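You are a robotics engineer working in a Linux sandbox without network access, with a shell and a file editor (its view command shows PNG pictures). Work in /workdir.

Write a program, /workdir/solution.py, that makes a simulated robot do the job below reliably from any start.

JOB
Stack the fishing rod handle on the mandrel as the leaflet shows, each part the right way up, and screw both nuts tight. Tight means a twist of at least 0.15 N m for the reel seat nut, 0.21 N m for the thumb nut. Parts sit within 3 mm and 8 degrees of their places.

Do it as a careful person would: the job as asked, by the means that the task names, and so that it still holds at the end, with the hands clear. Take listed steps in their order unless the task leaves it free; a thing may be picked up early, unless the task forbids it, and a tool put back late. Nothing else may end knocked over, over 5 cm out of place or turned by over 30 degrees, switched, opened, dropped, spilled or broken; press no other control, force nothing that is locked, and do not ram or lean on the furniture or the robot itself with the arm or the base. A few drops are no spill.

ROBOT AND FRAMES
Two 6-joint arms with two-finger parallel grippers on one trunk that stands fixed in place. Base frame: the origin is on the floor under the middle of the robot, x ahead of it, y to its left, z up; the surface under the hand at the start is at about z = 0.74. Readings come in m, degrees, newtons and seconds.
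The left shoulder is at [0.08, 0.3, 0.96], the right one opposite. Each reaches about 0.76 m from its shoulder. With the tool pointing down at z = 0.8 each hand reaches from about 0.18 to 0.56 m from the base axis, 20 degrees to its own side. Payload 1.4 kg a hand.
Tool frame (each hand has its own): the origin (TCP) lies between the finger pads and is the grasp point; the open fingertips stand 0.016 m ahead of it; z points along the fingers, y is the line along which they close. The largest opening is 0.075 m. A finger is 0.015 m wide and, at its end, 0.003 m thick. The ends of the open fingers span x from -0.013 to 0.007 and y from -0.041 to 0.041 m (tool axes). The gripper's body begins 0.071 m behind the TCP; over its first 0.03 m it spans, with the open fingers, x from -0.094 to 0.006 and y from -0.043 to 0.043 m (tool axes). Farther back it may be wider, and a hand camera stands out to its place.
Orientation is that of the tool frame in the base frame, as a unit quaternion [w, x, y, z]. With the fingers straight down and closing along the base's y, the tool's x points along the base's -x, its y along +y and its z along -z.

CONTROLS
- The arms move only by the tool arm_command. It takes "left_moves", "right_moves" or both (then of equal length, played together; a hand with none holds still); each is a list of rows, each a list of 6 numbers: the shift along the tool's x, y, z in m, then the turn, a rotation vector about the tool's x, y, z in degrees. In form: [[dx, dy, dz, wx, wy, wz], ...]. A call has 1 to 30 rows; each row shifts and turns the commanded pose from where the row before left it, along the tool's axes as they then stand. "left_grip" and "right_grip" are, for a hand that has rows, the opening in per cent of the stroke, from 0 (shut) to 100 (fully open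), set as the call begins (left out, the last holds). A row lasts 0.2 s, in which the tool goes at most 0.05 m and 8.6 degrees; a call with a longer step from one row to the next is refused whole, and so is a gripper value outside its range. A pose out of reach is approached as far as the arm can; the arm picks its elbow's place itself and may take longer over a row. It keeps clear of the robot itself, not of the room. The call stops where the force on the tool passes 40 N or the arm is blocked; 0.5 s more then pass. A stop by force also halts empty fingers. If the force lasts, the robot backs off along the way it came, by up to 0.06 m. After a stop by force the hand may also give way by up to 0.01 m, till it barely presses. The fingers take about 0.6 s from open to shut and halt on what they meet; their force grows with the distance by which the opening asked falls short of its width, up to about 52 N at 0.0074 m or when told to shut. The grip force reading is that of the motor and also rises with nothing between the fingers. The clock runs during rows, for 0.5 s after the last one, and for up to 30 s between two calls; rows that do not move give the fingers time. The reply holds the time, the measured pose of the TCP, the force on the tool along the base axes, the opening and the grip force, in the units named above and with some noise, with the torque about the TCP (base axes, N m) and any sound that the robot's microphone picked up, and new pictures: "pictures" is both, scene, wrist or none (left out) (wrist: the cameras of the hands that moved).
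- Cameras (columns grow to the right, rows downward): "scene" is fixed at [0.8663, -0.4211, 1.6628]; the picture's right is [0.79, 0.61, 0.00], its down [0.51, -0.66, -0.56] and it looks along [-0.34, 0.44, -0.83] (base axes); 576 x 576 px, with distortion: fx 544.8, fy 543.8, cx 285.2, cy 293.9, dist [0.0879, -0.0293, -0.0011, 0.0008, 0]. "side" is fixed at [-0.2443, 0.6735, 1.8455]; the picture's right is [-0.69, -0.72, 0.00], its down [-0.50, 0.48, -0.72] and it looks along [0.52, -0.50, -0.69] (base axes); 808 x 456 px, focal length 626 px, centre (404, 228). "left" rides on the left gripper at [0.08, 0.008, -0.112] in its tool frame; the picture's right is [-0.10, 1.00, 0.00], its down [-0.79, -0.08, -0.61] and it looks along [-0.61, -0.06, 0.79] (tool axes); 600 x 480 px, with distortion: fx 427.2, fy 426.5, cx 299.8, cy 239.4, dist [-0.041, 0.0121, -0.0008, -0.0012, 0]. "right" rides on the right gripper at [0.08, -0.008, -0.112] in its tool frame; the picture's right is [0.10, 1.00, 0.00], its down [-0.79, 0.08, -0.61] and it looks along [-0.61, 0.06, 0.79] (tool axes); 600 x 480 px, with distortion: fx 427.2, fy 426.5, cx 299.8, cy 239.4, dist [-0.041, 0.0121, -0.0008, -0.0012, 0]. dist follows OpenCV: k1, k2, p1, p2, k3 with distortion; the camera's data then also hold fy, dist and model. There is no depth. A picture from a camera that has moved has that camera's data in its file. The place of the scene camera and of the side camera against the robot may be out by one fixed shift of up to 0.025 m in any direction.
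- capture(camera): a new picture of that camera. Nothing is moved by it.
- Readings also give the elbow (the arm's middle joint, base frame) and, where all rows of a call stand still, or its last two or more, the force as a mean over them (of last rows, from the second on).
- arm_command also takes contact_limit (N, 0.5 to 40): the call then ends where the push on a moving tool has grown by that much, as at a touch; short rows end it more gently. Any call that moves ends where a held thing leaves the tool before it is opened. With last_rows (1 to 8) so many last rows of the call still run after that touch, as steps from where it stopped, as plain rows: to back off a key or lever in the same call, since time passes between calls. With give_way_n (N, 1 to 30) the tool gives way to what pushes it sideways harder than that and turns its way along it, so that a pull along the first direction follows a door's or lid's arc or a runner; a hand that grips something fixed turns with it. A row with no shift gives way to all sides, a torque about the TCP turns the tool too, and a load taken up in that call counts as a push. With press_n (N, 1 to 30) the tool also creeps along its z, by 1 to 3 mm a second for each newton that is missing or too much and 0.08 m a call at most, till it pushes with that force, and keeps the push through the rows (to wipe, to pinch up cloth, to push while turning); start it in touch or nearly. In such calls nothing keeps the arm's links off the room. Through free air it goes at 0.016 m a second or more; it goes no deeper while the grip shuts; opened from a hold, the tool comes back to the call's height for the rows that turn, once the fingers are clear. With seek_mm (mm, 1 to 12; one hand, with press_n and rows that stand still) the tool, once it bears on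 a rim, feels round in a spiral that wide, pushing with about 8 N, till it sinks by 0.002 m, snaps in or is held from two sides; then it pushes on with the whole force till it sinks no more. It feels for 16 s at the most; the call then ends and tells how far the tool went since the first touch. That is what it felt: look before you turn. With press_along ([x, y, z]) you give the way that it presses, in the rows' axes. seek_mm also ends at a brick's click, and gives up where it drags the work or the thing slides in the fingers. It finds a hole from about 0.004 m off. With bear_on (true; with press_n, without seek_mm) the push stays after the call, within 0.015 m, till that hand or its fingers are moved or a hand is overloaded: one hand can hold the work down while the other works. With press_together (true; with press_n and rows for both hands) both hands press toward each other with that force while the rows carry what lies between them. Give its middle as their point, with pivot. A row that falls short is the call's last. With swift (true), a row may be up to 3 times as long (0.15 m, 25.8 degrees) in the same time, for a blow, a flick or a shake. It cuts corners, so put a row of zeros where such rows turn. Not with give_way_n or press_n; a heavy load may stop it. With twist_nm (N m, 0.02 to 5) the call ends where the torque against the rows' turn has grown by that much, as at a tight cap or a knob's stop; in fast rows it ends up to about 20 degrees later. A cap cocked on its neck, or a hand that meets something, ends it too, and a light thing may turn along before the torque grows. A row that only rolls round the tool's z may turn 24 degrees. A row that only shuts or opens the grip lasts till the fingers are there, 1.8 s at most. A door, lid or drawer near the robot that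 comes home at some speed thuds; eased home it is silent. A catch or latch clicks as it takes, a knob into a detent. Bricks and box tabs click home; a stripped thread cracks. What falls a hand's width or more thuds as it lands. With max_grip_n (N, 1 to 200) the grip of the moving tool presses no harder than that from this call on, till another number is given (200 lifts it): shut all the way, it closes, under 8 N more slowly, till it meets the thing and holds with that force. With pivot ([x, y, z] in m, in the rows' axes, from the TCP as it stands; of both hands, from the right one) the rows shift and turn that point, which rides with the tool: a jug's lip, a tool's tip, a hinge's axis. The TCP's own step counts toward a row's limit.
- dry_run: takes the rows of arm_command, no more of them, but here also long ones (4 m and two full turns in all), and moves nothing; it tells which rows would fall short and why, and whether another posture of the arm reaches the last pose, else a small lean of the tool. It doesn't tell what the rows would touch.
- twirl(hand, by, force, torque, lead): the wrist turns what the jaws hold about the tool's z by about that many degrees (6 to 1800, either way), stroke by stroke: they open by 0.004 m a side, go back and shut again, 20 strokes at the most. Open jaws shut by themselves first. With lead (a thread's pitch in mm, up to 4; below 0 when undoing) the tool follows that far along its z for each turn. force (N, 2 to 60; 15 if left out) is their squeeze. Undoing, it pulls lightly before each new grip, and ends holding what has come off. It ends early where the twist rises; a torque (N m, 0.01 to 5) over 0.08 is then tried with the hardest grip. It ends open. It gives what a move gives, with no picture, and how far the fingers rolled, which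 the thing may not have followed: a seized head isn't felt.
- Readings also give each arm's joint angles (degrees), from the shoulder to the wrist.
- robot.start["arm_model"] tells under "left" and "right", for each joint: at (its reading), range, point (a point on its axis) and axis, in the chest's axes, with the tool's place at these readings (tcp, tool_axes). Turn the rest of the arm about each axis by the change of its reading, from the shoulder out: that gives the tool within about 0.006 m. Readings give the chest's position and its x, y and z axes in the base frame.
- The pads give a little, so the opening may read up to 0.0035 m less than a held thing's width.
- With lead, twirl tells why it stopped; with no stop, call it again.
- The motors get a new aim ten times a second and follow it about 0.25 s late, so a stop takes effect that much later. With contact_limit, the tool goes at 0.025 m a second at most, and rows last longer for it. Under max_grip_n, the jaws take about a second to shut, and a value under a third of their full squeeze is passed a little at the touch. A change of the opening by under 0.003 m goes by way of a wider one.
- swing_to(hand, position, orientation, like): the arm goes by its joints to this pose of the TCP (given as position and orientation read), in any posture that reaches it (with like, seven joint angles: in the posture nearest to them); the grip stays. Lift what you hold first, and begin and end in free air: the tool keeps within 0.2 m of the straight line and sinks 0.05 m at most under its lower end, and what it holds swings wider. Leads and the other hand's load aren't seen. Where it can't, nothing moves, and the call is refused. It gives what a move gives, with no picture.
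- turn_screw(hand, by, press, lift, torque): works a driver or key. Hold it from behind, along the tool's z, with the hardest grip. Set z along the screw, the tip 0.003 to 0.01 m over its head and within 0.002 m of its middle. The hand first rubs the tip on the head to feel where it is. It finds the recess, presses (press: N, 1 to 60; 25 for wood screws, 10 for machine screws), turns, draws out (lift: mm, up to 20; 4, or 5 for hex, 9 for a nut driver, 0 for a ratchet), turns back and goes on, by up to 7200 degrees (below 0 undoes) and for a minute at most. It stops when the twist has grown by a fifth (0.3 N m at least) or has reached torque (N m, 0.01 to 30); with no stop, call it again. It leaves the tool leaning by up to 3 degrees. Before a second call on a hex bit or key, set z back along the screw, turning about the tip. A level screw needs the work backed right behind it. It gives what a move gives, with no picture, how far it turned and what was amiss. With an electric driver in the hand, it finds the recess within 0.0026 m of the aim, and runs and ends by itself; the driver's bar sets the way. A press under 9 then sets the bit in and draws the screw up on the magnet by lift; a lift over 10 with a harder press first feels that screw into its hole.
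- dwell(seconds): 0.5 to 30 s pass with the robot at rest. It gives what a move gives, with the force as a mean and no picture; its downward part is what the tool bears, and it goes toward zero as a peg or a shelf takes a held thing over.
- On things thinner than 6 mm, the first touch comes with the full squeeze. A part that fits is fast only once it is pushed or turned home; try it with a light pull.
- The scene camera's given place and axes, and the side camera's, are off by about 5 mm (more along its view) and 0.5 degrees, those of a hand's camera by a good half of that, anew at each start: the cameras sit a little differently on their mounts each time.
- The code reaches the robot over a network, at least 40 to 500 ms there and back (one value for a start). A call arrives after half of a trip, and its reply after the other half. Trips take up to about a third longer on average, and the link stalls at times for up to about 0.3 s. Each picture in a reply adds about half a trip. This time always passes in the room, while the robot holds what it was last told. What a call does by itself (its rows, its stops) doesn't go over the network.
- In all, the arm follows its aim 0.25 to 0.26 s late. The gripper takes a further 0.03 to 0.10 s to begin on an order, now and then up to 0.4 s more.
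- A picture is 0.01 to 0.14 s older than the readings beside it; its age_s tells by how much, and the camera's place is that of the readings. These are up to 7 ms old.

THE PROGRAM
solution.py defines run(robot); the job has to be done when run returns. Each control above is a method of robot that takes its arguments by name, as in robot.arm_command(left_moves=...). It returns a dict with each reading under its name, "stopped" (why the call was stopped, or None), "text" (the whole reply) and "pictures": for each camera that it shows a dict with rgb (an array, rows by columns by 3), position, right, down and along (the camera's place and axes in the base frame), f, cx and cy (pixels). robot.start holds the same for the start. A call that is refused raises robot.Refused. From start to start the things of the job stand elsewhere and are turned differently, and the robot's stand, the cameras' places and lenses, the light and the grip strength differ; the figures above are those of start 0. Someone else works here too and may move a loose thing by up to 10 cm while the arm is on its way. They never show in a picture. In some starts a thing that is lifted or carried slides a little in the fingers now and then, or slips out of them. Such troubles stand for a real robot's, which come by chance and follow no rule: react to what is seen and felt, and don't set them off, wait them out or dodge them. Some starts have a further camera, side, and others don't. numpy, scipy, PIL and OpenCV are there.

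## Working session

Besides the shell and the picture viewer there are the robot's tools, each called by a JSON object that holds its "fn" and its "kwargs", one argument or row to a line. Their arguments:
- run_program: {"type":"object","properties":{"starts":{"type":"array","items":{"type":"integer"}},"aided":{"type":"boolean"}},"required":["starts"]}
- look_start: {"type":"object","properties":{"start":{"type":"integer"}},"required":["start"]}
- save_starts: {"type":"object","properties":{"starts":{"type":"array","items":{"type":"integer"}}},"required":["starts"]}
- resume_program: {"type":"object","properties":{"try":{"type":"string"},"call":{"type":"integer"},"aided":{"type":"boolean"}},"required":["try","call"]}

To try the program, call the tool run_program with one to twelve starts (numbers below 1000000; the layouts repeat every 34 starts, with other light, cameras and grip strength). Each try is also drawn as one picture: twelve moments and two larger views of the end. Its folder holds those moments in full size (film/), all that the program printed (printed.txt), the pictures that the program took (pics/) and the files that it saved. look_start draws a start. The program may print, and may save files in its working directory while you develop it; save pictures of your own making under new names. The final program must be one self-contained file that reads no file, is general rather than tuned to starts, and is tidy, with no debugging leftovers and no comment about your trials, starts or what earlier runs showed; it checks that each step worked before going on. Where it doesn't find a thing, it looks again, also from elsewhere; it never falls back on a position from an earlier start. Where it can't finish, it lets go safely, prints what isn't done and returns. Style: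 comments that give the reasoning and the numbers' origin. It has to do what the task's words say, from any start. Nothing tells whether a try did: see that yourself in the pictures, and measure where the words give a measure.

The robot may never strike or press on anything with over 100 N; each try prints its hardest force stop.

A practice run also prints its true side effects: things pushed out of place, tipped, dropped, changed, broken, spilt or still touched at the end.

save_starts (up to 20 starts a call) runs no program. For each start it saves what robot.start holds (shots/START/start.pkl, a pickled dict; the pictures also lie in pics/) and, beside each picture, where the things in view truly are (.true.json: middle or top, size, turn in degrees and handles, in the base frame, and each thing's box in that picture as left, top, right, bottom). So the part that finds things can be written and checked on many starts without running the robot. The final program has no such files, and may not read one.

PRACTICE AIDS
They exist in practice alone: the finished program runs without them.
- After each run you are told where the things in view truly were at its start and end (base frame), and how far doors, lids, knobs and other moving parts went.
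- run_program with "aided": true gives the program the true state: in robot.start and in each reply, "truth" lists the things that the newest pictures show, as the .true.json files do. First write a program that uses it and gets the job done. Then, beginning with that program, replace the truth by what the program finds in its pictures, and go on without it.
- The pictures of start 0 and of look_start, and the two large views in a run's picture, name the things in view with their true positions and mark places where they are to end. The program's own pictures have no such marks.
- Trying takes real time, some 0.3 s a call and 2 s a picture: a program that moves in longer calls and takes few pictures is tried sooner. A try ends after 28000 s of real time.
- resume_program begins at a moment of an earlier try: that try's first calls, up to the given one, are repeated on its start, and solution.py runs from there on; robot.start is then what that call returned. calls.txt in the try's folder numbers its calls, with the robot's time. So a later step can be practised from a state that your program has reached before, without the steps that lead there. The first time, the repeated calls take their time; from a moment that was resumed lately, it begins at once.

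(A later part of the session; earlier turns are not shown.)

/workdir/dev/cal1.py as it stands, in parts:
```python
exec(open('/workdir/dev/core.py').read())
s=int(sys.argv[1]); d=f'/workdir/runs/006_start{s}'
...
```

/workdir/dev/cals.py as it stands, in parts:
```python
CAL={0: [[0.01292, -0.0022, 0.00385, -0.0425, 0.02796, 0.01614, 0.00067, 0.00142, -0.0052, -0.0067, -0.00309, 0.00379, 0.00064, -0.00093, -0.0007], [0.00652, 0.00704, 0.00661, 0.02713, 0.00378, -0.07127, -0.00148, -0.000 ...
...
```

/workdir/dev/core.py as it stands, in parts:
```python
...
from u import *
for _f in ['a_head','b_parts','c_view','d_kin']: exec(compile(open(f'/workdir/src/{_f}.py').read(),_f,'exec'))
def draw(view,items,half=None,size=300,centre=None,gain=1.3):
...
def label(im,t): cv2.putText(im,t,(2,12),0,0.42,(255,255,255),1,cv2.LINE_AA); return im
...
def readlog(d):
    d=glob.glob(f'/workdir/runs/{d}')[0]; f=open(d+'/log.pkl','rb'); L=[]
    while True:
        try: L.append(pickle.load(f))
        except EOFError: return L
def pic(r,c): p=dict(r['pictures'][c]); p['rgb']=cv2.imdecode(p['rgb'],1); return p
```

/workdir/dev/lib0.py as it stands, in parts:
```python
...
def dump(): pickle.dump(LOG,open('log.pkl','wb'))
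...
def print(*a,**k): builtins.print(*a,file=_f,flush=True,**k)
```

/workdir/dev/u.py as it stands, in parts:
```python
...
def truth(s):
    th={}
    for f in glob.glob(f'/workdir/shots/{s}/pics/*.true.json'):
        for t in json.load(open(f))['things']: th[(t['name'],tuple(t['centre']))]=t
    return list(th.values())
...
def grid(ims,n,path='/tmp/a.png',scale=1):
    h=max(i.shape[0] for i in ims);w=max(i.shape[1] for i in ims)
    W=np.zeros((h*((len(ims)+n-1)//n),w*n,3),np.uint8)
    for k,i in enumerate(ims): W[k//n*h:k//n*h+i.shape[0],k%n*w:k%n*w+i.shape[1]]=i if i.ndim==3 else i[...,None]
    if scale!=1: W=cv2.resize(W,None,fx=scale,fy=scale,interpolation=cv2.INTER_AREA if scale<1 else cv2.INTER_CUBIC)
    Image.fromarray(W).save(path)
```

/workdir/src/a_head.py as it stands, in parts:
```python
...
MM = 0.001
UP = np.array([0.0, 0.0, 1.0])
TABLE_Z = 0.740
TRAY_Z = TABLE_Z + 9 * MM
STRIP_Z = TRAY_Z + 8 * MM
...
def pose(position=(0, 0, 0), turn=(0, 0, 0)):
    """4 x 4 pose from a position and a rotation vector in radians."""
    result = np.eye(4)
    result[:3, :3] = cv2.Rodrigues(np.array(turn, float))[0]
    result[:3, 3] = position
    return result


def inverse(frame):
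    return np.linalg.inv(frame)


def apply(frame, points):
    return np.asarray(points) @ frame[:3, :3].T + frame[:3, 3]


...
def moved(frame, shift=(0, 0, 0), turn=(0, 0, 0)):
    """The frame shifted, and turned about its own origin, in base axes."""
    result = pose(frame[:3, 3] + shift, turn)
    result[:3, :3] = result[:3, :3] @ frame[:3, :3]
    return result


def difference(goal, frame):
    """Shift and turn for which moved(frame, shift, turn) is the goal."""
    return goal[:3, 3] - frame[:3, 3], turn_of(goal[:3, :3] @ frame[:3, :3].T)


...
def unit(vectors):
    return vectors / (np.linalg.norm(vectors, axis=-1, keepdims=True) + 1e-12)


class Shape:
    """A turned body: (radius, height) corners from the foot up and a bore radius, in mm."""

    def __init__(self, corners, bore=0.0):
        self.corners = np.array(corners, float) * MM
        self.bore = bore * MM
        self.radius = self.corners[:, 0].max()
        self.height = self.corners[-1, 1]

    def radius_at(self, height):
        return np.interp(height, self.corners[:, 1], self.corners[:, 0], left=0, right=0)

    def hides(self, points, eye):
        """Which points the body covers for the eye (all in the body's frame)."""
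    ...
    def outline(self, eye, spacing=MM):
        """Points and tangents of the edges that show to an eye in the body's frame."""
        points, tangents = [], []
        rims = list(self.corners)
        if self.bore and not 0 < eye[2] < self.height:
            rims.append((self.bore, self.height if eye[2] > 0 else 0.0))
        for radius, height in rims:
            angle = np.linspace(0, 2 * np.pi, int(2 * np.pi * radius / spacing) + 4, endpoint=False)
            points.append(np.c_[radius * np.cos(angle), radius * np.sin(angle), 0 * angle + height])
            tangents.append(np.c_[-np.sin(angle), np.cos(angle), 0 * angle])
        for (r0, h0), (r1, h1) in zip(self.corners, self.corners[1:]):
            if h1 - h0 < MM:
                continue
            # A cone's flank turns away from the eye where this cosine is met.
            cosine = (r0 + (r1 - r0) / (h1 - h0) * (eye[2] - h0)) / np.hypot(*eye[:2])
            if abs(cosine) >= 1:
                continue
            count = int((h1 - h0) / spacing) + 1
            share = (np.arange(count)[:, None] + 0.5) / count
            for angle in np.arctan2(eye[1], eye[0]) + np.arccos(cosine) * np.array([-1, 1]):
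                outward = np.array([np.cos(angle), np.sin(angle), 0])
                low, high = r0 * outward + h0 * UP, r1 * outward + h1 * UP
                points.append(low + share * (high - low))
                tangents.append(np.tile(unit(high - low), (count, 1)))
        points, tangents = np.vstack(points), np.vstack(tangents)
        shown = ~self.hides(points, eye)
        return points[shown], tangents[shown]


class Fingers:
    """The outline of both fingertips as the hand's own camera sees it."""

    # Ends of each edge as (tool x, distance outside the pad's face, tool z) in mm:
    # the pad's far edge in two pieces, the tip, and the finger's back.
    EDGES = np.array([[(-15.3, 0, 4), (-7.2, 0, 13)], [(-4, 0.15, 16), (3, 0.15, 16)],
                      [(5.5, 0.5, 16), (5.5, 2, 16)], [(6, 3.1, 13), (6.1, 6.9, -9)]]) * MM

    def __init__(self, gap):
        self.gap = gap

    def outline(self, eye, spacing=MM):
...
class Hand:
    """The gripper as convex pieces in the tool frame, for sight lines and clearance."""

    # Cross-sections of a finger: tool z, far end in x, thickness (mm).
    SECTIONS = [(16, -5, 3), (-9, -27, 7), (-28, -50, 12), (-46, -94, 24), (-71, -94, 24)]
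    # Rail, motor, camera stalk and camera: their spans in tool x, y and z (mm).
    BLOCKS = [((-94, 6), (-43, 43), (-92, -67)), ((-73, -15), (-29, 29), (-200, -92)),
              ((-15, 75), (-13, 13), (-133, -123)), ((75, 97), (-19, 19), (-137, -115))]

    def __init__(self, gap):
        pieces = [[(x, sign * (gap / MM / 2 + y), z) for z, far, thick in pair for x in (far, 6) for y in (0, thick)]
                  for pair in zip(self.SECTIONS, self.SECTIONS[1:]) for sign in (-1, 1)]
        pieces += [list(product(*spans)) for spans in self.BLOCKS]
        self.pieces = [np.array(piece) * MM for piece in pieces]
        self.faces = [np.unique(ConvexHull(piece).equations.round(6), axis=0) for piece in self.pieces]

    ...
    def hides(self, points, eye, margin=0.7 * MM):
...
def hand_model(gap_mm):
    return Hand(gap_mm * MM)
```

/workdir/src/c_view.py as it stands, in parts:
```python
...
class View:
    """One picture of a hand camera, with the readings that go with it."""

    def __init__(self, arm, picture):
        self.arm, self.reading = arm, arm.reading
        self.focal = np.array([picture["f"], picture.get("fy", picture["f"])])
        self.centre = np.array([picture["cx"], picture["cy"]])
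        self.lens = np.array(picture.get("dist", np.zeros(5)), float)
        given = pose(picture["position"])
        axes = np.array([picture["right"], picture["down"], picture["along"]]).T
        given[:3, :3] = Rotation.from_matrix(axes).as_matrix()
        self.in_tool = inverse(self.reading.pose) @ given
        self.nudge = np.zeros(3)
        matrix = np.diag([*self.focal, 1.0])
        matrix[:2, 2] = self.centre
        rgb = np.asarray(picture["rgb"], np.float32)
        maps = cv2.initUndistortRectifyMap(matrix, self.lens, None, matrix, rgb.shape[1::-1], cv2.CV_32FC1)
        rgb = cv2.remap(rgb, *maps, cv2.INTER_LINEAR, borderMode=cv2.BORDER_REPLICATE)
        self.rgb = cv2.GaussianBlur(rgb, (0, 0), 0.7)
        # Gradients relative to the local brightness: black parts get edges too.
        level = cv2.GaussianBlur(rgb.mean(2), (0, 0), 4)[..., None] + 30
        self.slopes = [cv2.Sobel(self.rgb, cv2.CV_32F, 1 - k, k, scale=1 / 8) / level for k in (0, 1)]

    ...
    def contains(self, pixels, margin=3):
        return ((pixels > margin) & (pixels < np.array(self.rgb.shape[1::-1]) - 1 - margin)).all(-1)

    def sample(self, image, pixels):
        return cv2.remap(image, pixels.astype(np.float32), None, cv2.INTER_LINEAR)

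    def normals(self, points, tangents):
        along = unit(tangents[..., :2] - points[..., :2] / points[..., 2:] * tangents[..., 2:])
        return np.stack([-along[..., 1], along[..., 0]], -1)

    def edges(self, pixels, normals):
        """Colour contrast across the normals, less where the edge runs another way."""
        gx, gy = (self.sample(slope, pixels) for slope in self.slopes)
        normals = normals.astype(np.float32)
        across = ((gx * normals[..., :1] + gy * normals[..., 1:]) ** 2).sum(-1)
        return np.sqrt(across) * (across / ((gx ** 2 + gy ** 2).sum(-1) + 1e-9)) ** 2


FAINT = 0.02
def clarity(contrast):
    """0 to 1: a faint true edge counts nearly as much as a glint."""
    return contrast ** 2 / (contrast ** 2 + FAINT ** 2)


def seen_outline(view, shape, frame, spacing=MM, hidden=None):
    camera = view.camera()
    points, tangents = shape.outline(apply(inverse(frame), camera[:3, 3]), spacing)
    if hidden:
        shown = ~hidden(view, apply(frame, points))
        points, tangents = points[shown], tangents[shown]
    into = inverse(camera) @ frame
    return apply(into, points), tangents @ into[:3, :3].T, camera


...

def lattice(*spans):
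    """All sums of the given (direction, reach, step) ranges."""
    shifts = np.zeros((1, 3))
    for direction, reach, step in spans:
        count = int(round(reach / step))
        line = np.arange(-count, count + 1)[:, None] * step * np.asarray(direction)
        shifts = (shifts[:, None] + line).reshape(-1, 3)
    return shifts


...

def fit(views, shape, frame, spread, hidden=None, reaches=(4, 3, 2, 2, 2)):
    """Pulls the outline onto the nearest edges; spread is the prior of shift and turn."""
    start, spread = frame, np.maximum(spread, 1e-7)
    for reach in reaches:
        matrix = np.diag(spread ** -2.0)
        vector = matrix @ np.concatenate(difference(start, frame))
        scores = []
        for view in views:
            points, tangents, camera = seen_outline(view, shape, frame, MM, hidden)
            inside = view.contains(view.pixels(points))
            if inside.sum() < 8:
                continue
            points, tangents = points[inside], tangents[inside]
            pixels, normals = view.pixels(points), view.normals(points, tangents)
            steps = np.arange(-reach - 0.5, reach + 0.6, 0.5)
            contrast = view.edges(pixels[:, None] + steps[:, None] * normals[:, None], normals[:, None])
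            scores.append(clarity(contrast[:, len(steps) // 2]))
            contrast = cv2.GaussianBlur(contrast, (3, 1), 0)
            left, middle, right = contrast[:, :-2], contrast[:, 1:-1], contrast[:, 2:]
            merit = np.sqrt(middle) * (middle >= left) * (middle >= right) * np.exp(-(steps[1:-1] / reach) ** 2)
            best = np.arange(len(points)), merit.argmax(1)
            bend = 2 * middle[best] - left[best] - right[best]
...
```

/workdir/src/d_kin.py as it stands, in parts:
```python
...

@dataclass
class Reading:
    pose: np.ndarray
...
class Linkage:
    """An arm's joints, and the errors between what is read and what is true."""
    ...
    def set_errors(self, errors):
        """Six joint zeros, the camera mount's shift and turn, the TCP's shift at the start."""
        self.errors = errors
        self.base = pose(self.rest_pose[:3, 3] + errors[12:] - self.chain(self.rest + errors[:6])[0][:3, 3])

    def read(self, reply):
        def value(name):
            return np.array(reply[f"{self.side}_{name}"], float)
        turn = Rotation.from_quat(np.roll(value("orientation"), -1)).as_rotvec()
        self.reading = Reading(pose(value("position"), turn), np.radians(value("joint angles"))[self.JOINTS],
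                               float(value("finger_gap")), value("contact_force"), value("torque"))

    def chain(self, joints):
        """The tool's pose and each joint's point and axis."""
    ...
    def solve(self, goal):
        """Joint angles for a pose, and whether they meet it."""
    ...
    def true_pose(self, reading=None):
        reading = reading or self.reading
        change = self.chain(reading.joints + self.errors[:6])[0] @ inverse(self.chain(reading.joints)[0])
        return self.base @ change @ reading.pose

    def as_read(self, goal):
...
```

View /tmp/a.png

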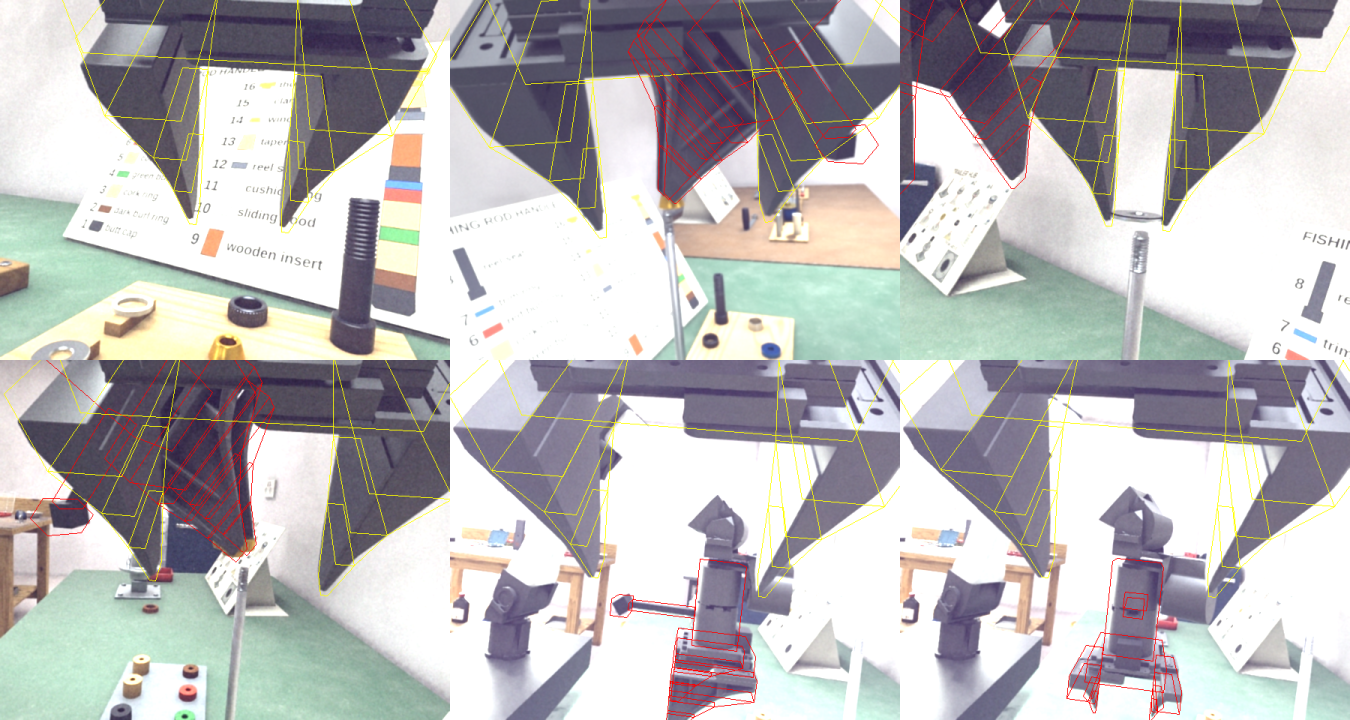

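```bash
cd /workdir && python3 - <<'E'
s=open('src/a_head.py').read()
s=s.replace("(-92, -67)","(-92, -66)").replace("((75, 97), (-19, 19), (-137, -115))","((74, 97), (-19, 19), (-139, -120))")
s=s.replace('''        shown = ~self.hides(points, eye)
        return points[shown], tangents[shown]
''','''        shown = ~self.hides(points, eye)
        return points[shown], tangents[shown]

    def surface(self, eye):
        """Points well inside the faces that show to the eye, for reading the colour."""
        facing = np.arctan2(eye[1], eye[0])
        heights = np.linspace(0.25, 0.75, 3) * self.height
        rings = [(self.radius_at(height), height, 1.0) for height in heights if self.height > 3 * MM]
        if not rings or eye[2] - self.height > 0.3 * np.hypot(*eye[:2]):
            rings += [((self.corners[-1, 0] + self.bore) / 2, self.height, arc) for arc in (2.4, 2.8)]
        return np.array([(radius * np.cos(angle), radius * np.sin(angle), height)
                         for radius, height, arc in rings for angle in facing + np.linspace(-arc, arc, 9)])
''')
open('src/a_head.py','w').write(s)
s=open('src/c_view.py').read()
s=s.replace('''    def __init__(self, arm, picture):
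        self.arm, self.reading = arm, arm.reading
''','''    def __init__(self, arm, picture, other=None):
        self.arm, self.reading = arm, arm.reading
        self.hands = [(hand, hand.reading) for hand in (arm, other) if hand]
''')
s=s.replace('''    def sample(self, image''','''    def shows(self, points):
        """Which points (base frame) are in the picture and not behind a hand."""
        camera = self.camera()
        shown = self.contains(self.pixels(apply(inverse(camera), points)))
        for arm, reading in self.hands:
            into = inverse(moved(arm.true_pose(reading), self.nudge * (arm is self.arm)))
            hand = hand_model(round(reading.gap / MM))
            shown &= ~hand.hides(apply(into, points), apply(into, camera[:3, 3]))
        return shown

    def sample(self, image''')
old=s[s.index("def seen_outline"):s.index("def lattice")]
new='''def seen_outline(view, shape, frame, spacing=MM):
    """The outline's points and tangents in the camera's frame, and the share of it that shows."""
    camera = view.camera()
    points, tangents = shape.outline(apply(inverse(frame), camera[:3, 3]), spacing)
    shown = np.ones(len(points), bool) if isinstance(shape, Fingers) else view.shows(apply(frame, points))
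    into = inverse(camera) @ frame
    return apply(into, points[shown]), tangents[shown] @ into[:3, :3].T, shown.mean()


def shift_scores(view, shape, frame, shifts, spacing=2 * MM):
    """How much of the outline lies on edges for each shift of the frame, and the share that shows."""
    points, tangents, share = seen_outline(view, shape, frame, spacing)
    if not len(points):
        return np.zeros(len(shifts)), 0.0
    points = (points + (shifts @ view.camera()[:3, :3])[:, None]).astype(np.float32)
    return clarity(view.edges(view.pixels(points), view.normals(points, tangents))).mean(1), share


def colour_of(view, shape, frame):
    """Log brightness and two log colour ratios of the body's faces, or None where they are hidden."""
    camera = view.camera()
    points = apply(frame, shape.surface(apply(inverse(frame), camera[:3, 3])))
    points = points[view.shows(points)]
    if len(points) < 5:
        return None
    red, green, blue = np.log(view.sample(view.rgb, view.pixels(apply(inverse(camera), points))[None])[0].T + 10)
    return np.median([(red + green + blue) / 3, red - green, green - blue], axis=1)


'''
s=s.replace(old,new)
s=s.replace("spread, hidden=None, reaches","spread, reaches")
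s=s.replace('''            points, tangents, camera = seen_outline(view, shape, frame, MM, hidden)
            inside = view.contains(view.pixels(points))
            if inside.sum() < 8:
                continue
            points, tangents = points[inside], tangents[inside]
''','''            points, tangents, _ = seen_outline(view, shape, frame)
            if len(points) < 8:
                continue
            camera = view.camera()
''')
open('src/c_view.py','w').write(s)
s=open('src/d_kin.py').read()
s=s.replace("@dataclass\nclass Reading","@dataclass(eq=False)\nclass Reading")
s=s.replace("        self.errors = errors\n","        self.errors, self.known = errors, {}\n")
s=s.replace('''        change = self.chain(reading.joints + self.errors[:6])[0] @ inverse(self.chain(reading.joints)[0])
        return self.base @ change @ reading.pose
''','''        if reading not in self.known:
            change = self.chain(reading.joints + self.errors[:6])[0] @ inverse(self.chain(reading.joints)[0])
            self.known[reading] = self.base @ change @ reading.pose
        return self.known[reading]
''')
open('src/d_kin.py','w').write(s)
s=open('dev/core.py').read()
s+='''
def load15(s):
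    L=readlog(f'015_start{s}'); A={k:Linkage(L[0][2],k) for k in('left','right')}; V=[]
    for i,(n,kw,r) in enumerate(L):
        for a in A.values(): a.read(r)
        for c in r['pictures']:
            if c in A: V.append(View(A[c],pic(r,c))); V[-1].i=i
    return A,V
'''
open('dev/core.py','w').write(s)
E
cat > src/f_find.py <<'E'


# ------------------------------------------------------------ finding parts

RIM_Z = TRAY_Z + 13 * MM  # the middling height of a part's top rim


def rims(view, count=24):
    """Middles of level circles, found in the picture redrawn as a plan at RIM_Z."""
    camera = view.camera()
    axes = [np.arange(max(low, at - 0.45), min(high, at + 0.45), MM) for at, (low, high) in zip(camera[:2, 3], BENCH)]
    plan = np.stack(np.meshgrid(*axes, [RIM_Z]), -1)[:, :, 0]
    pixels = view.pixels(apply(inverse(camera), plan))
    image = np.log(view.sample(view.rgb, pixels) + 30)
    gx, gy = (cv2.Sobel(image, cv2.CV_32F, 1 - k, k, scale=1 / 8) for k in (0, 1))
    power = (gx ** 2 + gy ** 2).sum(2)
    weight = view.contains(pixels) / (power + FAINT ** 2)
    # Edge directions as doubled angles, so that dark on light counts as light on dark.
    doubled = [(gx ** 2 - gy ** 2).sum(2) * weight, 2 * (gx * gy).sum(2) * weight]
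    y, x = np.mgrid[-21:22, -21:22]
    answers = []
    for radius in np.geomspace(4.5, 19, 16):
        ring = np.exp(-(np.hypot(x, y) - radius) ** 2 / 0.7)
        answers.append(sum(cv2.filter2D(field, -1, ring / ring.sum() * wave(2 * np.arctan2(y, x)))
                           for field, wave in zip(doubled, (np.cos, np.sin))))
    answer = np.max(answers, axis=0)
    peaks = (answer == cv2.dilate(answer, np.ones((11, 11)))) & (answer > 0.35)
    places = plan[peaks][np.argsort(-answer[peaks])]
    return places[view.shows(places)][:count]


def along_ray(view, point, z):
    """Where the line of sight through the point is at the height z."""
    eye = view.camera()[:3, 3]
    return eye + (point - eye) * (z - eye[2]) / (point[2] - eye[2])


def sight_axes(view, point):
    """Unit vectors across, up and along the line of sight."""
    along = unit(point - view.camera()[:3, 3])
    across = unit(np.cross(along, UP))
    return across, np.cross(across, along), along


def find_mount(views):
    """The camera's true seat on the gripper, from where the fingertips show."""
    found = []
    for view in views:
        tool, camera, fingers = view.tool(), view.camera(), Fingers(view.reading.gap)
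        right, down, along = camera[:3, :3].T
        shifts = lattice((right, 8 * MM, 0.7 * MM), (down, 8 * MM, 0.7 * MM), (along, 10 * MM, 2 * MM))
        best = shifts[shift_scores(view, fingers, tool, shifts)[0].argmax()]
        seen = fit([view], fingers, moved(tool, best), [4 * MM] * 3 + [0.005] * 3)
        found.append(np.concatenate(difference(inverse(seen.frame) @ camera, view.in_tool)))
    return np.median(found, axis=0)
E
sed -i 's/^STRIP_Z = .*/&\nBENCH = ((0.22, 0.76), (-0.52, 0.56))/' src/a_head.py
sed -i "s/'d_kin'\]/'d_kin','f_find']/" dev/core.py
cat > /tmp/t7.py <<'E'
import sys,time; sys.path.insert(0,'/workdir/dev')
from core import *
A,V=load15(4); ims=[]
for v in [v for v in V if v.i%14<8][:16]:
    t=time.time(); P=rims(v); print(len(P),round(time.time()-t,2),end='; ')
    im=np.clip(v.rgb*1.3,0,255).astype(np.uint8)
    for u in v.pixels(apply(inverse(v.camera()),P)): cv2.circle(im,(int(u[0]),int(u[1])),4,(255,0,255),-1)
    ims.append(im[:380][::-1,::-1])
grid(ims,4,scale=.6)
E
python3 /tmp/t7.py
```

```text
24 0.57; 17 0.55; 18 0.54; 24 0.52; 24 0.53; 24 0.65; 24 0.58; 24 0.57; 24 0.57; 24 0.56; 24 0.47; 24 0.56; 24 0.6; 24 0.53; 24 0.53; 24 0.46; 
```

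View /tmp/a.png

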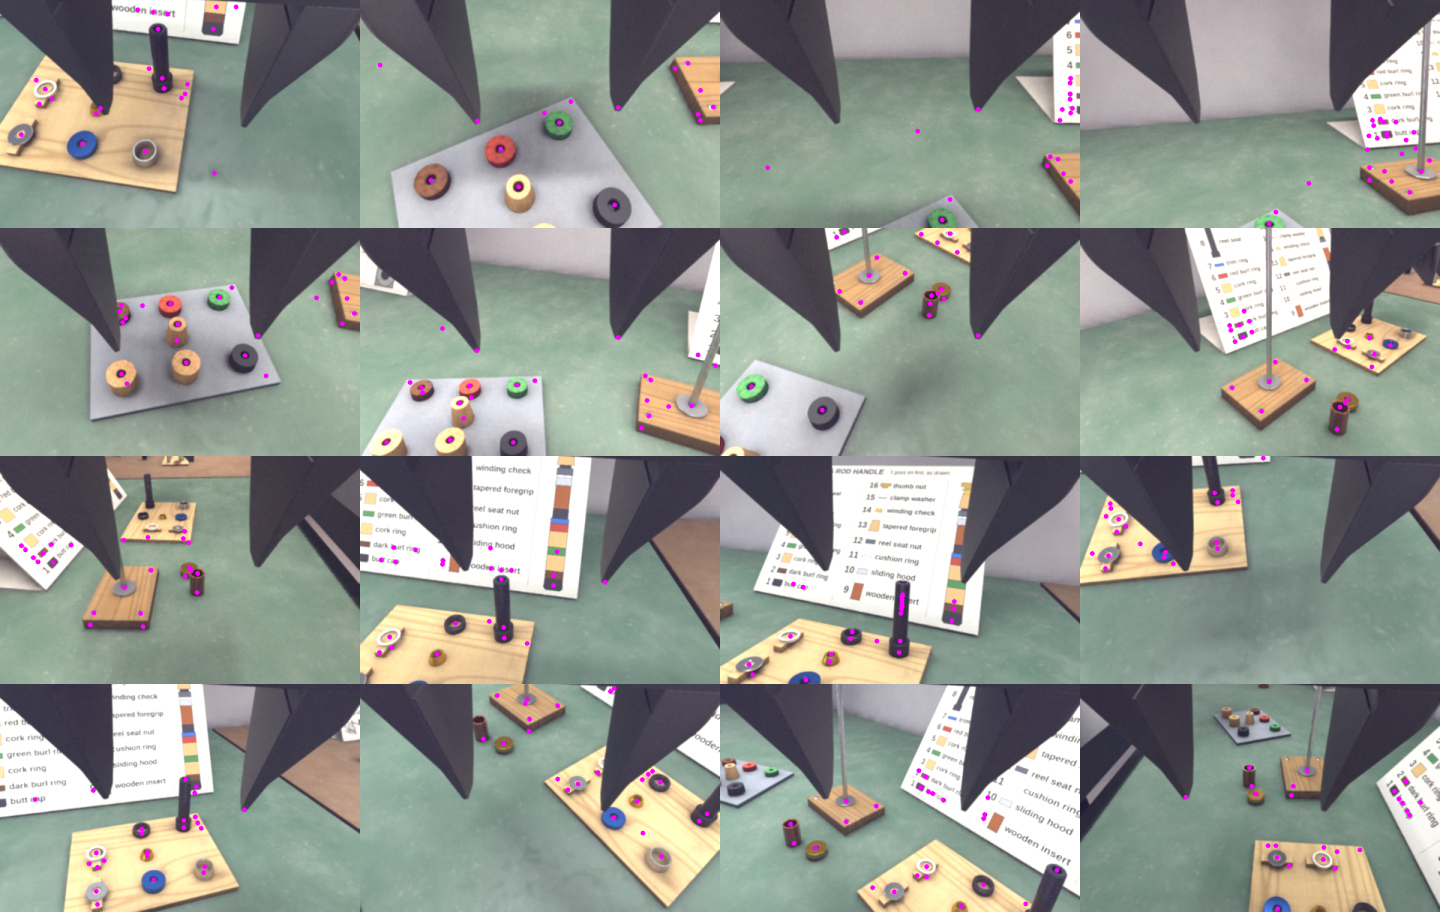

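```bash
cd /workdir && cat > /tmp/t8.py <<'E'
import sys; sys.path.insert(0,'/workdir/dev')
from core import *
exec(open('/workdir/dev/cals.py').read())
ims=[]; done=set()
def rect(v,c,half=.02,res=.0002):
    e=v.camera()[:3,3]; a=unit(np.cross(c-e,UP)); U,Z=np.meshgrid(np.arange(-half,half,res),np.arange(.036,-.03,-res))
    im=np.clip(v.sample(v.rgb,v.pixels(apply(inverse(v.camera()),c+U[...,None]*a+Z[...,None]*UP)))*1.7,0,255).astype(np.uint8)
    im[5::25,::25]=255,0,0; return im
for run,s in(('014_start3',3),('007_start8',8)):
  L=readlog(run); st=L[0][2]; A={k:Linkage(st,k) for k in('left','right')}
  for a,e in zip(A.values(),CAL[s]): a.set_errors(np.array(e))
  for i,(n,kw,r) in enumerate(L):
    if n!='arm_command': continue
    for a in A.values(): a.read(r)
    for t in r['truth'] if r['pictures'] else []:
        if t['foot_top_z'][0]>1.026 and t['name'] not in done:
            done.add(t['name']); c=list(r['pictures'])[0]; v=View(A[c],pic(r,c))
            ims.append(label(rect(v,np.array([*t['centre'][:2],t['foot_top_z'][0]])),t['name'])); print(t['name'],t['size'],end='; ')
grid(ims,8,scale=.95)
E
python3 /tmp/t8.py
```

```text
tapered foregrip [0.028, 0.026, 0.03]; winding check [0.02, 0.019, 0.009]; clamp washer [0.024, 0.023, 0.002]; thumb nut [0.03, 0.03, 0.014]; butt cap [0.03, 0.029, 0.018]; dark burl ring [0.029, 0.028, 0.013]; cork ring [0.029, 0.028, 0.025]; green burl ring [0.029, 0.028, 0.013]; red burl ring [0.029, 0.028, 0.013]; trim ring [0.029, 0.028, 0.008]; reel seat [0.025, 0.024, 0.088]; 
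```

View /tmp/a.png

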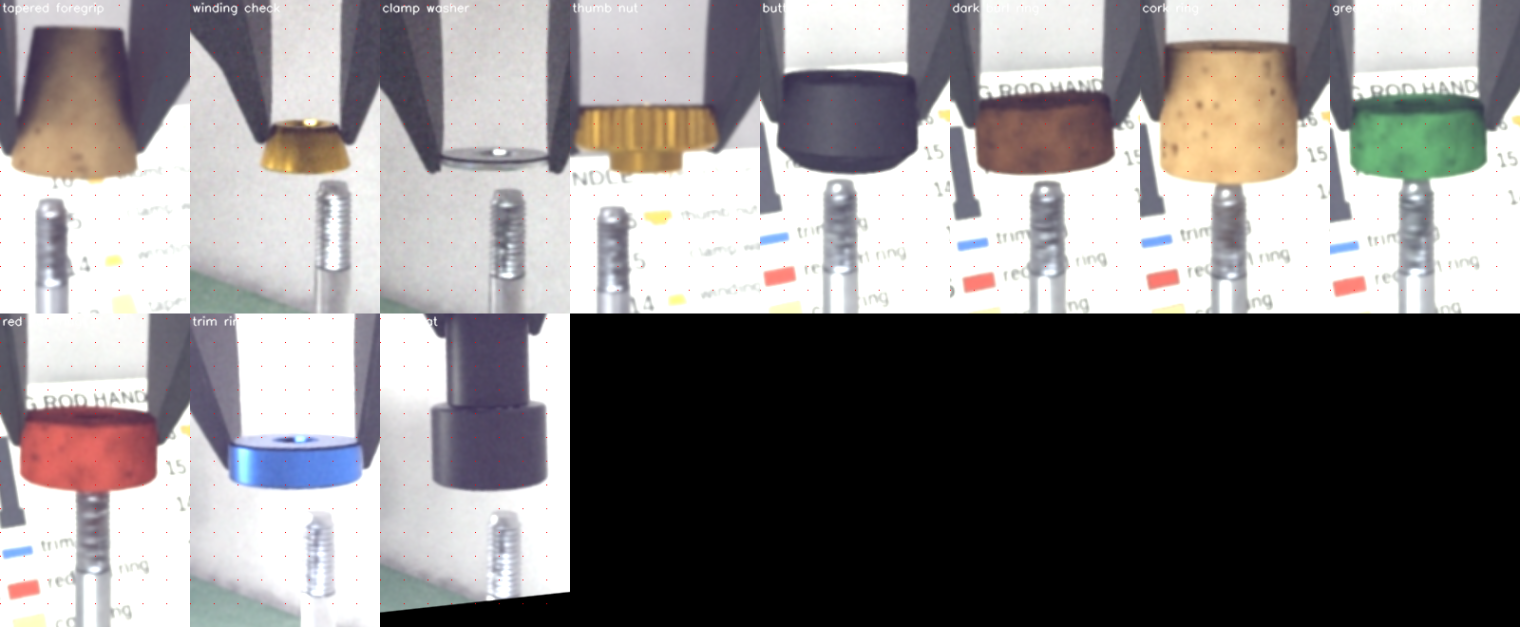

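```bash
cd /workdir && python3 - <<'E'
s=open('src/a_head.py').read()
s=s.replace("def __init__(self, corners, bore=0.0):","def __init__(self, corners, bore=0.0, rims=slice(None)):")
s=s.replace("        self.bore = bore * MM\n","        self.bore = bore * MM\n        self.rims = self.corners[rims]\n")
s=s.replace("rims = list(self.corners)","rims = list(self.rims)")
s=s.replace("BENCH =","FLANGE_Z = 0.764\nTIP_Z = 1.026\nBENCH =")
open('src/a_head.py','w').write(s)
E
cat > src/b_parts.py <<'E'


# ------------------------------------------------------------------ the kit

@dataclass(eq=False)
class Part:
    name: str
    shape: Shape
    colour: tuple
    level: float = TRAY_Z
    low: float = 3.0
    squeeze: float = 25.0


ROD_RADIUS = 3.8
MANDREL = Part("mandrel", Shape([(18, -1), (18, 0), (ROD_RADIUS, 0), (ROD_RADIUS, 30)], rims=[1]), (4.5, 0, 0), FLANGE_Z)
MANDREL_FOOT = Shape([(18, -1), (18, 0), (ROD_RADIUS, 0), (ROD_RADIUS, 240)], rims=[1])
MANDREL_TIP = Shape([(ROD_RADIUS, -55), (ROD_RADIUS, -19), (3.5, -19), (3.5, -3), (2.4, 0)], rims=[1, 4])

BURL = Shape([(14, 0), (14, 12.7)], 4.7)
CORK = Shape([(14, 0), (14, 25.4)], 4.7)
PARTS = [
    Part("butt cap", Shape([(11, 0), (14.5, 4), (14.5, 18)], 4.7), (0, 0, 0), low=4),
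    Part("dark burl ring", BURL, (0, 0, 0)),
    Part("cork ring", CORK, (0, 0, 0), low=6),
    Part("green burl ring", BURL, (0, 0, 0)),
    Part("cork ring", CORK, (0, 0, 0), low=6),
    Part("red burl ring", BURL, (0, 0, 0)),
    Part("trim ring", Shape([(14, 0), (14, 8)], 4.7), (0, 0, 0), low=1.5),
    Part("reel seat", Shape([(12, 0), (12, 15), (8.3, 15), (8.3, 88)], 4.7), (0, 0, 0), low=32),
    Part("wooden insert", Shape([(11, 0), (11, 38)], 9), (0, 0, 0), TABLE_Z, low=17),
    Part("sliding hood", Shape([(13, 0), (11, 13)], 9), (0, 0, 0), low=0.5, squeeze=7),
    Part("cushion ring", Shape([(11.5, 0), (11.5, 4)], 9), (0, 0, 0), STRIP_Z, low=-3),
    Part("reel seat nut", Shape([(12, 0), (12, 11)], 8.5), (0, 0, 0), low=1.5),
    Part("tapered foregrip", Shape([(13.5, 0), (9.3, 30)], 4.7), (0, 0, 0), low=1, squeeze=12),
    Part("winding check", Shape([(9.5, 0), (7, 9)], 4.7), (0, 0, 0), low=0.5, squeeze=6),
    Part("clamp washer", Shape([(11.5, 0), (11.5, 2)], 4.7), (0, 0, 0), STRIP_Z, low=-4),
    Part("thumb nut", Shape([(7.5, 0), (7.5, 5), (15, 5), (15, 14)], 4), (0, 0, 0), TABLE_Z),
]
SHAPES = {part.name: part.shape for part in PARTS}
E
cat > src/g_cal.py <<'E'


# -------------------------------------------------------------- calibration

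class Sighting:
    """Where a thing showed in one view, kept relative to the camera."""

    def __init__(self, view, part, seen, above=0.0, plumb=False):
        self.view, self.part, self.above, self.score = view, part, above, seen.score
        self.relative = inverse(view.camera()) @ seen.frame
        ray = seen.frame[:3, 3] - view.camera()[:3, 3]
        covariance = seen.covariance.copy()
        covariance[:3, :3] += (0.003 ** 2 * ray @ ray) * np.eye(3) + 0.03 ** 2 * np.outer(ray, ray)
        covariance[3:, 3:] += (0.003 if plumb else 0.3) ** 2 * np.eye(3)
        self.whitening = np.linalg.inv(np.linalg.cholesky(covariance))

    def frame(self):
        return moved(self.view.camera() @ self.relative, -self.above * UP)


ERROR_SPREAD = np.r_[np.radians([0.7, 1.5, 1.0, 3.0, 1.5, 3.0]), [0.3 * MM] * 3, [0.002] * 3, [2.5 * MM] * 3]


def calibrate(arms, sightings):
    """Adjusts the arms' errors and the things' places till all sightings agree; returns the places."""
    parts = list(dict.fromkeys(sighting.part for sighting in sightings))
    owner = np.array([parts.index(sighting.part) for sighting in sightings])
    whitening = np.array([sighting.whitening for sighting in sightings])

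    def seen_with(errors):
        for arm, own in zip(arms, errors.reshape(2, -1)):
            arm.set_errors(own)
        frames = np.array([sighting.frame() for sighting in sightings])
        return np.c_[frames[:, :3, 3], Rotation.from_matrix(frames[:, :3, :3]).as_rotvec()]

    errors = np.concatenate([arm.errors for arm in arms])
    places = np.array([np.median(seen_with(errors)[owner == k, :3], axis=0) for k in range(len(parts))])
    places[:, 2] = [part.level for part in parts]
    expected = np.concatenate([np.r_[np.zeros(6), arm.mount, np.zeros(3)] for arm in arms] + list(places))
    firmness = np.concatenate([ERROR_SPREAD] * 2 + [[1.0, 1.0, 0.4 * MM]] * len(parts)) ** -2.0
    by_place = -np.einsum("np,ij->nipj", np.eye(len(parts))[owner], np.eye(6, 3)).reshape(len(owner), 6, -1)
    for tolerances in ((30, 15, 8, 5), (5, 3, 3), (2, 2, 2)):
        slope = np.stack([seen_with(errors + step) for step in np.eye(30) * 1e-5], -1)
        seen = seen_with(errors)
        slope = whitening @ np.concatenate([(slope - seen[..., None]) / 1e-5, by_place], -1)
        miss = np.einsum("nij,nj->ni", whitening, seen - np.c_[places[owner], 0 * places[owner]])
        step = np.zeros(len(expected))
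        for tolerance in tolerances:
            weight = 1 / (1 + ((miss + slope @ step) ** 2).sum(1) / tolerance ** 2)
            matrix = np.einsum("n,nij,nik->jk", weight, slope, slope) + np.diag(firmness)
            pull = firmness * (expected - np.r_[errors, places.ravel()])
            step = np.linalg.solve(matrix, pull - np.einsum("n,nij,ni->j", weight, slope, miss))
        errors, places = errors + step[:30], places + step[30:].reshape(-1, 3)
    seen_with(errors)
    return dict(zip(parts, places)), weight
E
sed -i "s/'f_find'\]/'f_find','g_cal']/" dev/core.py
cat >> dev/core.py <<'E'
S15=[1,2,4,5,6,7,9,10,11,12]
def truefeet(s):
    TR=sorted(truth(s),key=lambda t:t['centre'][1]); o={}
    for p in PARTS:
        t=[t for t in TR if t['name']==p.name][0]; TR.remove(t); o[p]=np.array([*t['centre'][:2],p.level])
    o[MANDREL]=np.array([.5,.06,FLANGE_Z]); return o
def cal15(s):
    A,V=load15(s); E,P=pickle.load(open(f'/workdir/dev/c15_{s}.pkl','rb'))
    for a,e in zip(A.values(),E): a.set_errors(e); a.mount=e[6:12]
    return A,V,dict(zip(PARTS+[MANDREL],P))
E
cat > dev/cal3.py <<'E'
import sys,time; sys.path.insert(0,'/workdir/dev')
from core import *
cv2.setNumThreads(1)
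for s in map(int,sys.argv[1:]):
    A,V=load15(s); T=truefeet(s)
    for a in A.values():
        a.mount=find_mount([v for v in V if v.arm is a][:8]); a.set_errors(np.r_[[0]*6,a.mount,[0]*3])
    for rnd in range(3):
        S=[]
        for v in V:
            if rnd==0 and v.i%14>=8: continue
            e=v.camera()[:3,3]
            ps=[p for p in T if np.linalg.norm(T[p]-e)<.48 and seen_outline(v,p.shape,pose(T[p]),3*MM)[2]>.95]
            if len(ps)<(3 if rnd==0 else 1): continue
            R=(.04,.012,.004)[rnd]; sh=lattice(([1,0,0],R,.001),([0,1,0],R,.001)); n=int(len(sh)**.5)
            sc=[shift_scores(v,p.shape,pose(T[p]),sh,3*MM)[0] for p in ps]
            k=(11,5,3)[rnd]; b=sh[sum(cv2.dilate(x.reshape(n,n),np.ones((k,k))) for x in sc).argmax()]
            for p,x in zip(ps,sc):
                x=x*(np.abs(sh-b).max(1)<k*.0008)
                f=fit([v],p.shape,pose(T[p]+sh[x.argmax()]),[.01]*3+[.02]*3)
                if f.score>.5: S.append(Sighting(v,p,f))
        t=time.time(); P,w=calibrate(list(A.values()),S)
    D=np.array([P[p]-T[p] for p in P])*1e3
    print(s,len(S),len(P),np.percentile(w,[10,50]),D.mean(0),D.std(0),P[MANDREL],round(time.time()-t,1),[np.degrees(a.errors[:6]).round(1).tolist() for a in A.values()],flush=True)
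    pickle.dump(([a.errors for a in A.values()],[P.get(p,T[p]) for p in T]),open(f'/workdir/dev/c15_{s}.pkl','wb'))
E
export OMP_NUM_THREADS=1 OPENBLAS_NUM_THREADS=1; time (python3 dev/cal3.py 1 2 4 5 6 & python3 dev/cal3.py 7 9 10 11 12; wait)
```

```text
7 91 17 [0.576 0.775] [-4.588 -1.542 -0.002] [0.907 0.897 0.072] [0.495 0.06  0.764] 0.8 [[0.5, 0.8, -0.4, 2.2, 0.0, -2.4], [0.4, 0.5, -0.4, -0.6, -0.5, -2.8]]
1 91 17 [0.653 0.82 ] [-3.724 -1.007 -0.003] [1.045 0.537 0.077] [0.497 0.06  0.764] 0.8 [[0.4, 0.6, 0.1, 1.4, 0.2, 1.9], [0.4, 0.6, -0.3, 1.3, 0.5, -2.2]]
9 88 17 [0.589 0.808] [-4.356 -1.283 -0.003] [0.68  0.908 0.071] [0.496 0.059 0.764] 0.9 [[1.0, 0.1, 0.2, 3.7, 2.3, -1.0], [0.3, 0.1, -0.4, 3.5, -1.4, -2.1]]
2 99 17 [0.559 0.777] [-3.759 -0.644 -0.003] [0.716 0.681 0.097] [0.497 0.06  0.764] 0.9 [[0.5, 0.1, 0.9, -0.6, 2.1, -1.4], [-0.1, 0.2, 0.8, 1.9, -1.9, 0.1]]
4 78 17 [0.561 0.808] [-3.773 -0.401 -0.005] [1.543 1.805 0.111] [0.496 0.059 0.764] 0.7 [[-0.1, 0.6, 0.1, -0.5, -1.7, 2.6], [0.4, 0.7, 0.4, 0.2, 0.2, 1.6]]
10 96 17 [0.618 0.835] [-2.165 -1.496 -0.006] [0.923 0.865 0.09 ] [0.498 0.059 0.764] 0.8 [[0.0, -0.0, 0.6, 1.7, -1.4, -0.1], [0.7, 0.2, 0.3, 3.8, 2.4, 3.9]]
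5 93 17 [0.578 0.832] [-4.475 -0.686 -0.005] [1.306 0.573 0.069] [0.496 0.059 0.764] 0.8 [[0.2, 0.5, -0.8, -1.1, -0.3, -3.7], [0.9, 0.5, -0.4, 1.2, 2.9, 1.9]]
11 97 17 [0.527 0.849] [-4.46  -0.171 -0.003] [0.719 0.879 0.08 ] [0.496 0.06  0.764] 0.8 [[0.5, 0.4, -0.3, 1.4, 0.3, -1.9], [-0.0, 1.1, -0.2, -2.5, -0.5, 3.3]]
6 97 17 [0.573 0.845] [-4.471 -0.212 -0.006] [0.652 0.577 0.057] [0.496 0.06  0.764] 0.9 [[0.5, 0.8, -0.3, -1.5, 1.6, -1.3], [0.2, 0.5, -0.5, -0.3, -0.0, 1.1]]
12 94 17 [0.465 0.848] [-6.143  3.709 -0.003] [1.025 1.453 0.076] [0.493 0.065 0.764] 0.8 [[-0.2, 1.3, 0.2, 2.6, -1.6, -0.3], [1.2, 0.5, -1.0, 5.8, 0.8, -0.2]]
real	0m57.912s
user	1m52.858s
sys	0m1.375s
```

```bash
cd /workdir && python3 - <<'E'
s=open('dev/cal3.py').read()
s=s.replace("cv2.setNumThreads(1)","cv2.setNumThreads(1)\nexec(open('/workdir/src/g_cal.py').read().replace('[1.0, 1.0, 0.4 * MM]','[.0004]*3').replace('    places[:, 2] =','    places=np.array([T[p] for p in parts]); places[:, 2] ='))")
s=s.replace("np.degrees(a.errors[:6]).round(1).tolist()","(a.errors[12:]*1e3).round(1).tolist()")
open('dev/cal3.py','w').write(s)
E
export OMP_NUM_THREADS=1 OPENBLAS_NUM_THREADS=1; (python3 dev/cal3.py 1 2 4 5 6 & python3 dev/cal3.py 7 9 10 11 12; wait) | cut -c1-30,95-
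cat > /tmp/t9.py <<'E'
import sys,time; sys.path.insert(0,'/workdir/dev')
from core import *
from collections import defaultdict
C=defaultdict(list); R=defaultdict(list)
for s in S15:
    A,V,P=cal15(s)
    for v in V:
        e=v.camera()[:3,3]
        for p,c in P.items():
            d=np.linalg.norm(c-e)
            if d>.45: continue
            pts,tan,share=seen_outline(v,p.shape,pose(c),2*MM)
            if share<.95: continue
            w=apply(v.camera(),pts)
            if any(q.shape.hides(w-P[q],e-P[q]).any() for q in P if q is not p and np.linalg.norm(P[q]-c)<.13): continue
            f=fit([v],p.shape,pose(c),[.002,.002,.0001,0,0,0]); g=fit([v],p.shape,f.frame,[.03]*3+[0]*3)
            C[p.name].append([*colour_of(v,p.shape,f.frame),f.score,np.linalg.norm(g.frame[:3,3]-e)/d,s,v.arm.side=='left',*np.log(np.median(v.rgb[:170].reshape(-1,3),0)+10)])
pickle.dump(dict(C),open('/tmp/C.pkl','wb'))
np.set_printoptions(precision=2)
for n,c in C.items():
    c=np.array(c); print(f'{n:17}',len(c),np.median(c[:,:3],0),c[:,:3].std(0),np.percentile(c[:,3],[5,50]),round(np.median(c[:,4]),3))
E
python3 /tmp/t9.py
```

```text
7 89 17 [0.535 0.709] [-0.012 , 1.5, 1.1], [3.9, 0.6, 0.7]]
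1 91 17 [0.6   0.798] [-0.007 , 1.3, 1.1], [2.6, 0.0, 0.6]]
9 88 17 [0.533 0.755] [-0.01  , 0.0, 0.3], [4.2, 1.4, 1.5]]
2 98 17 [0.518 0.748] [-0.009 , 1.2, 1.8], [3.9, -0.6, -0.3]]
4 77 17 [0.567 0.774] [-0.012 , -0.5, 1.2], [4.5, 0.4, 1.5]]
10 95 17 [0.593 0.803] [-0.0064, 0.4, 1.2], [2.4, 1.2, 2.8]]
5 91 17 [0.543 0.814] [-0.012 , 0.0, 1.6], [4.1, -0.1, 2.2]]
11 95 17 [0.544 0.808] [-0.0137, -0.0, 0.7], [6.0, 0.0, 0.7]]
6 94 17 [0.578 0.802] [-0.011 , -0.8, 2.1], [3.9, 0.8, 1.9]]
12 91 17 [0.548 0.77 ] [-0.0139, -7.5, 0.3], [4.0, 0.2, 1.2]]
trim ring         30 [ 4.37 -0.16 -0.33] [0.09 0.05 0.03] [0.94 0.99] 0.999
reel seat         40 [ 4.09  0.08 -0.17] [0.08 0.04 0.03] [0.87 0.89] 1.006
sliding hood      42 [4.74 0.15 0.15] [0.09 0.03 0.03] [0.86 0.91] 0.987
cushion ring      82 [5.09 0.08 0.1 ] [0.13 0.03 0.02] [0.8  0.95] 0.965
clamp washer      65 [ 4.79  0.01 -0.05] [0.12 0.04 0.03] [0.74 0.91] 0.989
butt cap          62 [ 4.2   0.05 -0.17] [0.17 0.03 0.05] [0.82 0.96] 1.004
cork ring         63 [4.75 0.2  0.24] [0.14 0.02 0.03] [0.96 0.97] 0.992
green burl ring   57 [ 4.27 -0.35  0.22] [0.13 0.06 0.05] [0.88 0.94] 1.004
dark burl ring    23 [ 4.19  0.31 -0.03] [0.09 0.02 0.03] [0.95 0.97] 1.007
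mandrel           94 [4.66 0.05 0.06] [0.12 0.04 0.03] [0.87 0.93] 1.02
wooden insert     50 [4.29 0.26 0.03] [0.11 0.03 0.04] [0.84 0.93] 1.0
thumb nut         40 [4.3  0.13 0.36] [0.2  0.05 0.08] [0.75 0.92] 0.992
reel seat nut     56 [ 4.19  0.13 -0.08] [0.09 0.03 0.03] [0.8  0.85] 0.986
winding check     51 [4.53 0.28 0.51] [0.08 0.05 0.05] [0.84 0.91] 1.016
red burl ring     6 [ 4.18  0.66 -0.13] [0.13 0.03 0.03] [0.98 0.99] 0.999
tapered foregrip  15 [4.74 0.22 0.23] [0.14 0.03 0.03] [0.88 0.97] 0.996
```

```bash
cd /workdir && cat > /tmp/t10.py <<'E'
import sys,time; sys.path.insert(0,'/workdir/dev')
from core import *
np.set_printoptions(precision=1)
ims=[]
for s in S15:
    A,V,P=cal15(s)
    for a in A.values():
        vs=[v for v in V if v.arm is a][:8]; e=a.errors; 
        if s in(12,11): ims.append(draw(vs[0],[(Fingers(.075),vs[0].tool())],size=400))
        a.set_errors(np.zeros(15)); m=np.array([find_mount([v]) for v in vs])*1e3
        print(s,a.side[0],e[6:12]*1e3,m.std(0)[:3],e[12:]*1e3)
grid(ims,4)
E
python3 /tmp/t10.py
```

```text
1 l [ 0.8 -0.9  1.5  2.  -0.1 -3.1] [0.3 0.6 0.2] [2.2 1.3 1.1]
1 r [ 1.7 -2.3 -2.9 -0.7 -1.5  5.7] [0.1 0.2 0.2] [2.6 0.  0.6]
2 l [-1.4  0.7 -3.2 -4.4  0.7  0.6] [0.5 0.2 0.1] [1.8 1.2 1.8]
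2 r [-1.8  4.   6.6 -1.   3.8 -2.9] [0.3 0.2 0.2] [ 3.9 -0.6 -0.3]
4 l [-2.8  3.8  3.5 -1.4  1.4  3.2] [0.3 0.4 0.2] [ 3.2 -0.5  1.2]
4 r [-2.9 -3.2  0.6 -1.8  1.1 -3.4] [0.4 0.2 0.2] [4.5 0.4 1.5]
5 l [-1.9  0.5 -1.6 -1.1  0.6 -1.5] [0.2 0.5 0.3] [3.7 0.  1.6]
5 r [-1.7  0.9  0.1  0.4 -1.1 -1.1] [0.3 0.3 0.2] [ 4.1 -0.1  2.2]
6 l [-1.  -0.9 -0.  -3.5 -1.9  2.1] [0.2 0.4 0.2] [ 3.6 -0.8  2.1]
6 r [ 0.3  0.6  2.5  3.   0.7 -1.9] [0.1 0.4 0.3] [3.9 0.8 1.9]
7 l [-2.2  2.1  1.6 -2.1  0.1  4.2] [0.5 0.3 0.1] [4.1 1.5 1.1]
7 r [ 1.8  2.1 -1.5 -4.3  3.8  0.4] [0.2 0.3 0.2] [3.9 0.6 0.7]
9 l [-1.  -0.7 -2.3  1.8  2.4  1. ] [0.3 0.4 0.2] [2.2 0.  0.3]
9 r [ 4.9 -1.6 -2.6  0.6  0.4 -1.7] [0.1 0.5 0.3] [4.2 1.4 1.5]
10 l [ 2.4  1.  -1.2  1.6  2.6 -2.6] [0.4 0.4 0.2] [1.4 0.4 1.2]
10 r [-1.4  0.7  2.  -1.9 -1.2 -0.4] [0.2 0.4 0.2] [2.4 1.2 2.8]
11 l [ 1.1  1.3 -1.5 -3.3 -0.6  2.1] [0.4 0.2 0.3] [ 2.7 -0.   0.7]
11 r [-0.1 -1.3  0.6  0.4  0.1  0.4] [0.1 0.3 0.2] [6.  0.  0.7]
12 l [ 2.  -0.6  1.1 -0.4  1.  -0.3] [0.5 0.2 0.2] [ 4.9 -7.5  0.3]
12 r [ 3.2 -0.7  0.5 -0.   0.6 -1.1] [0.2 0.2 0.2] [4.  0.2 1.2]
```

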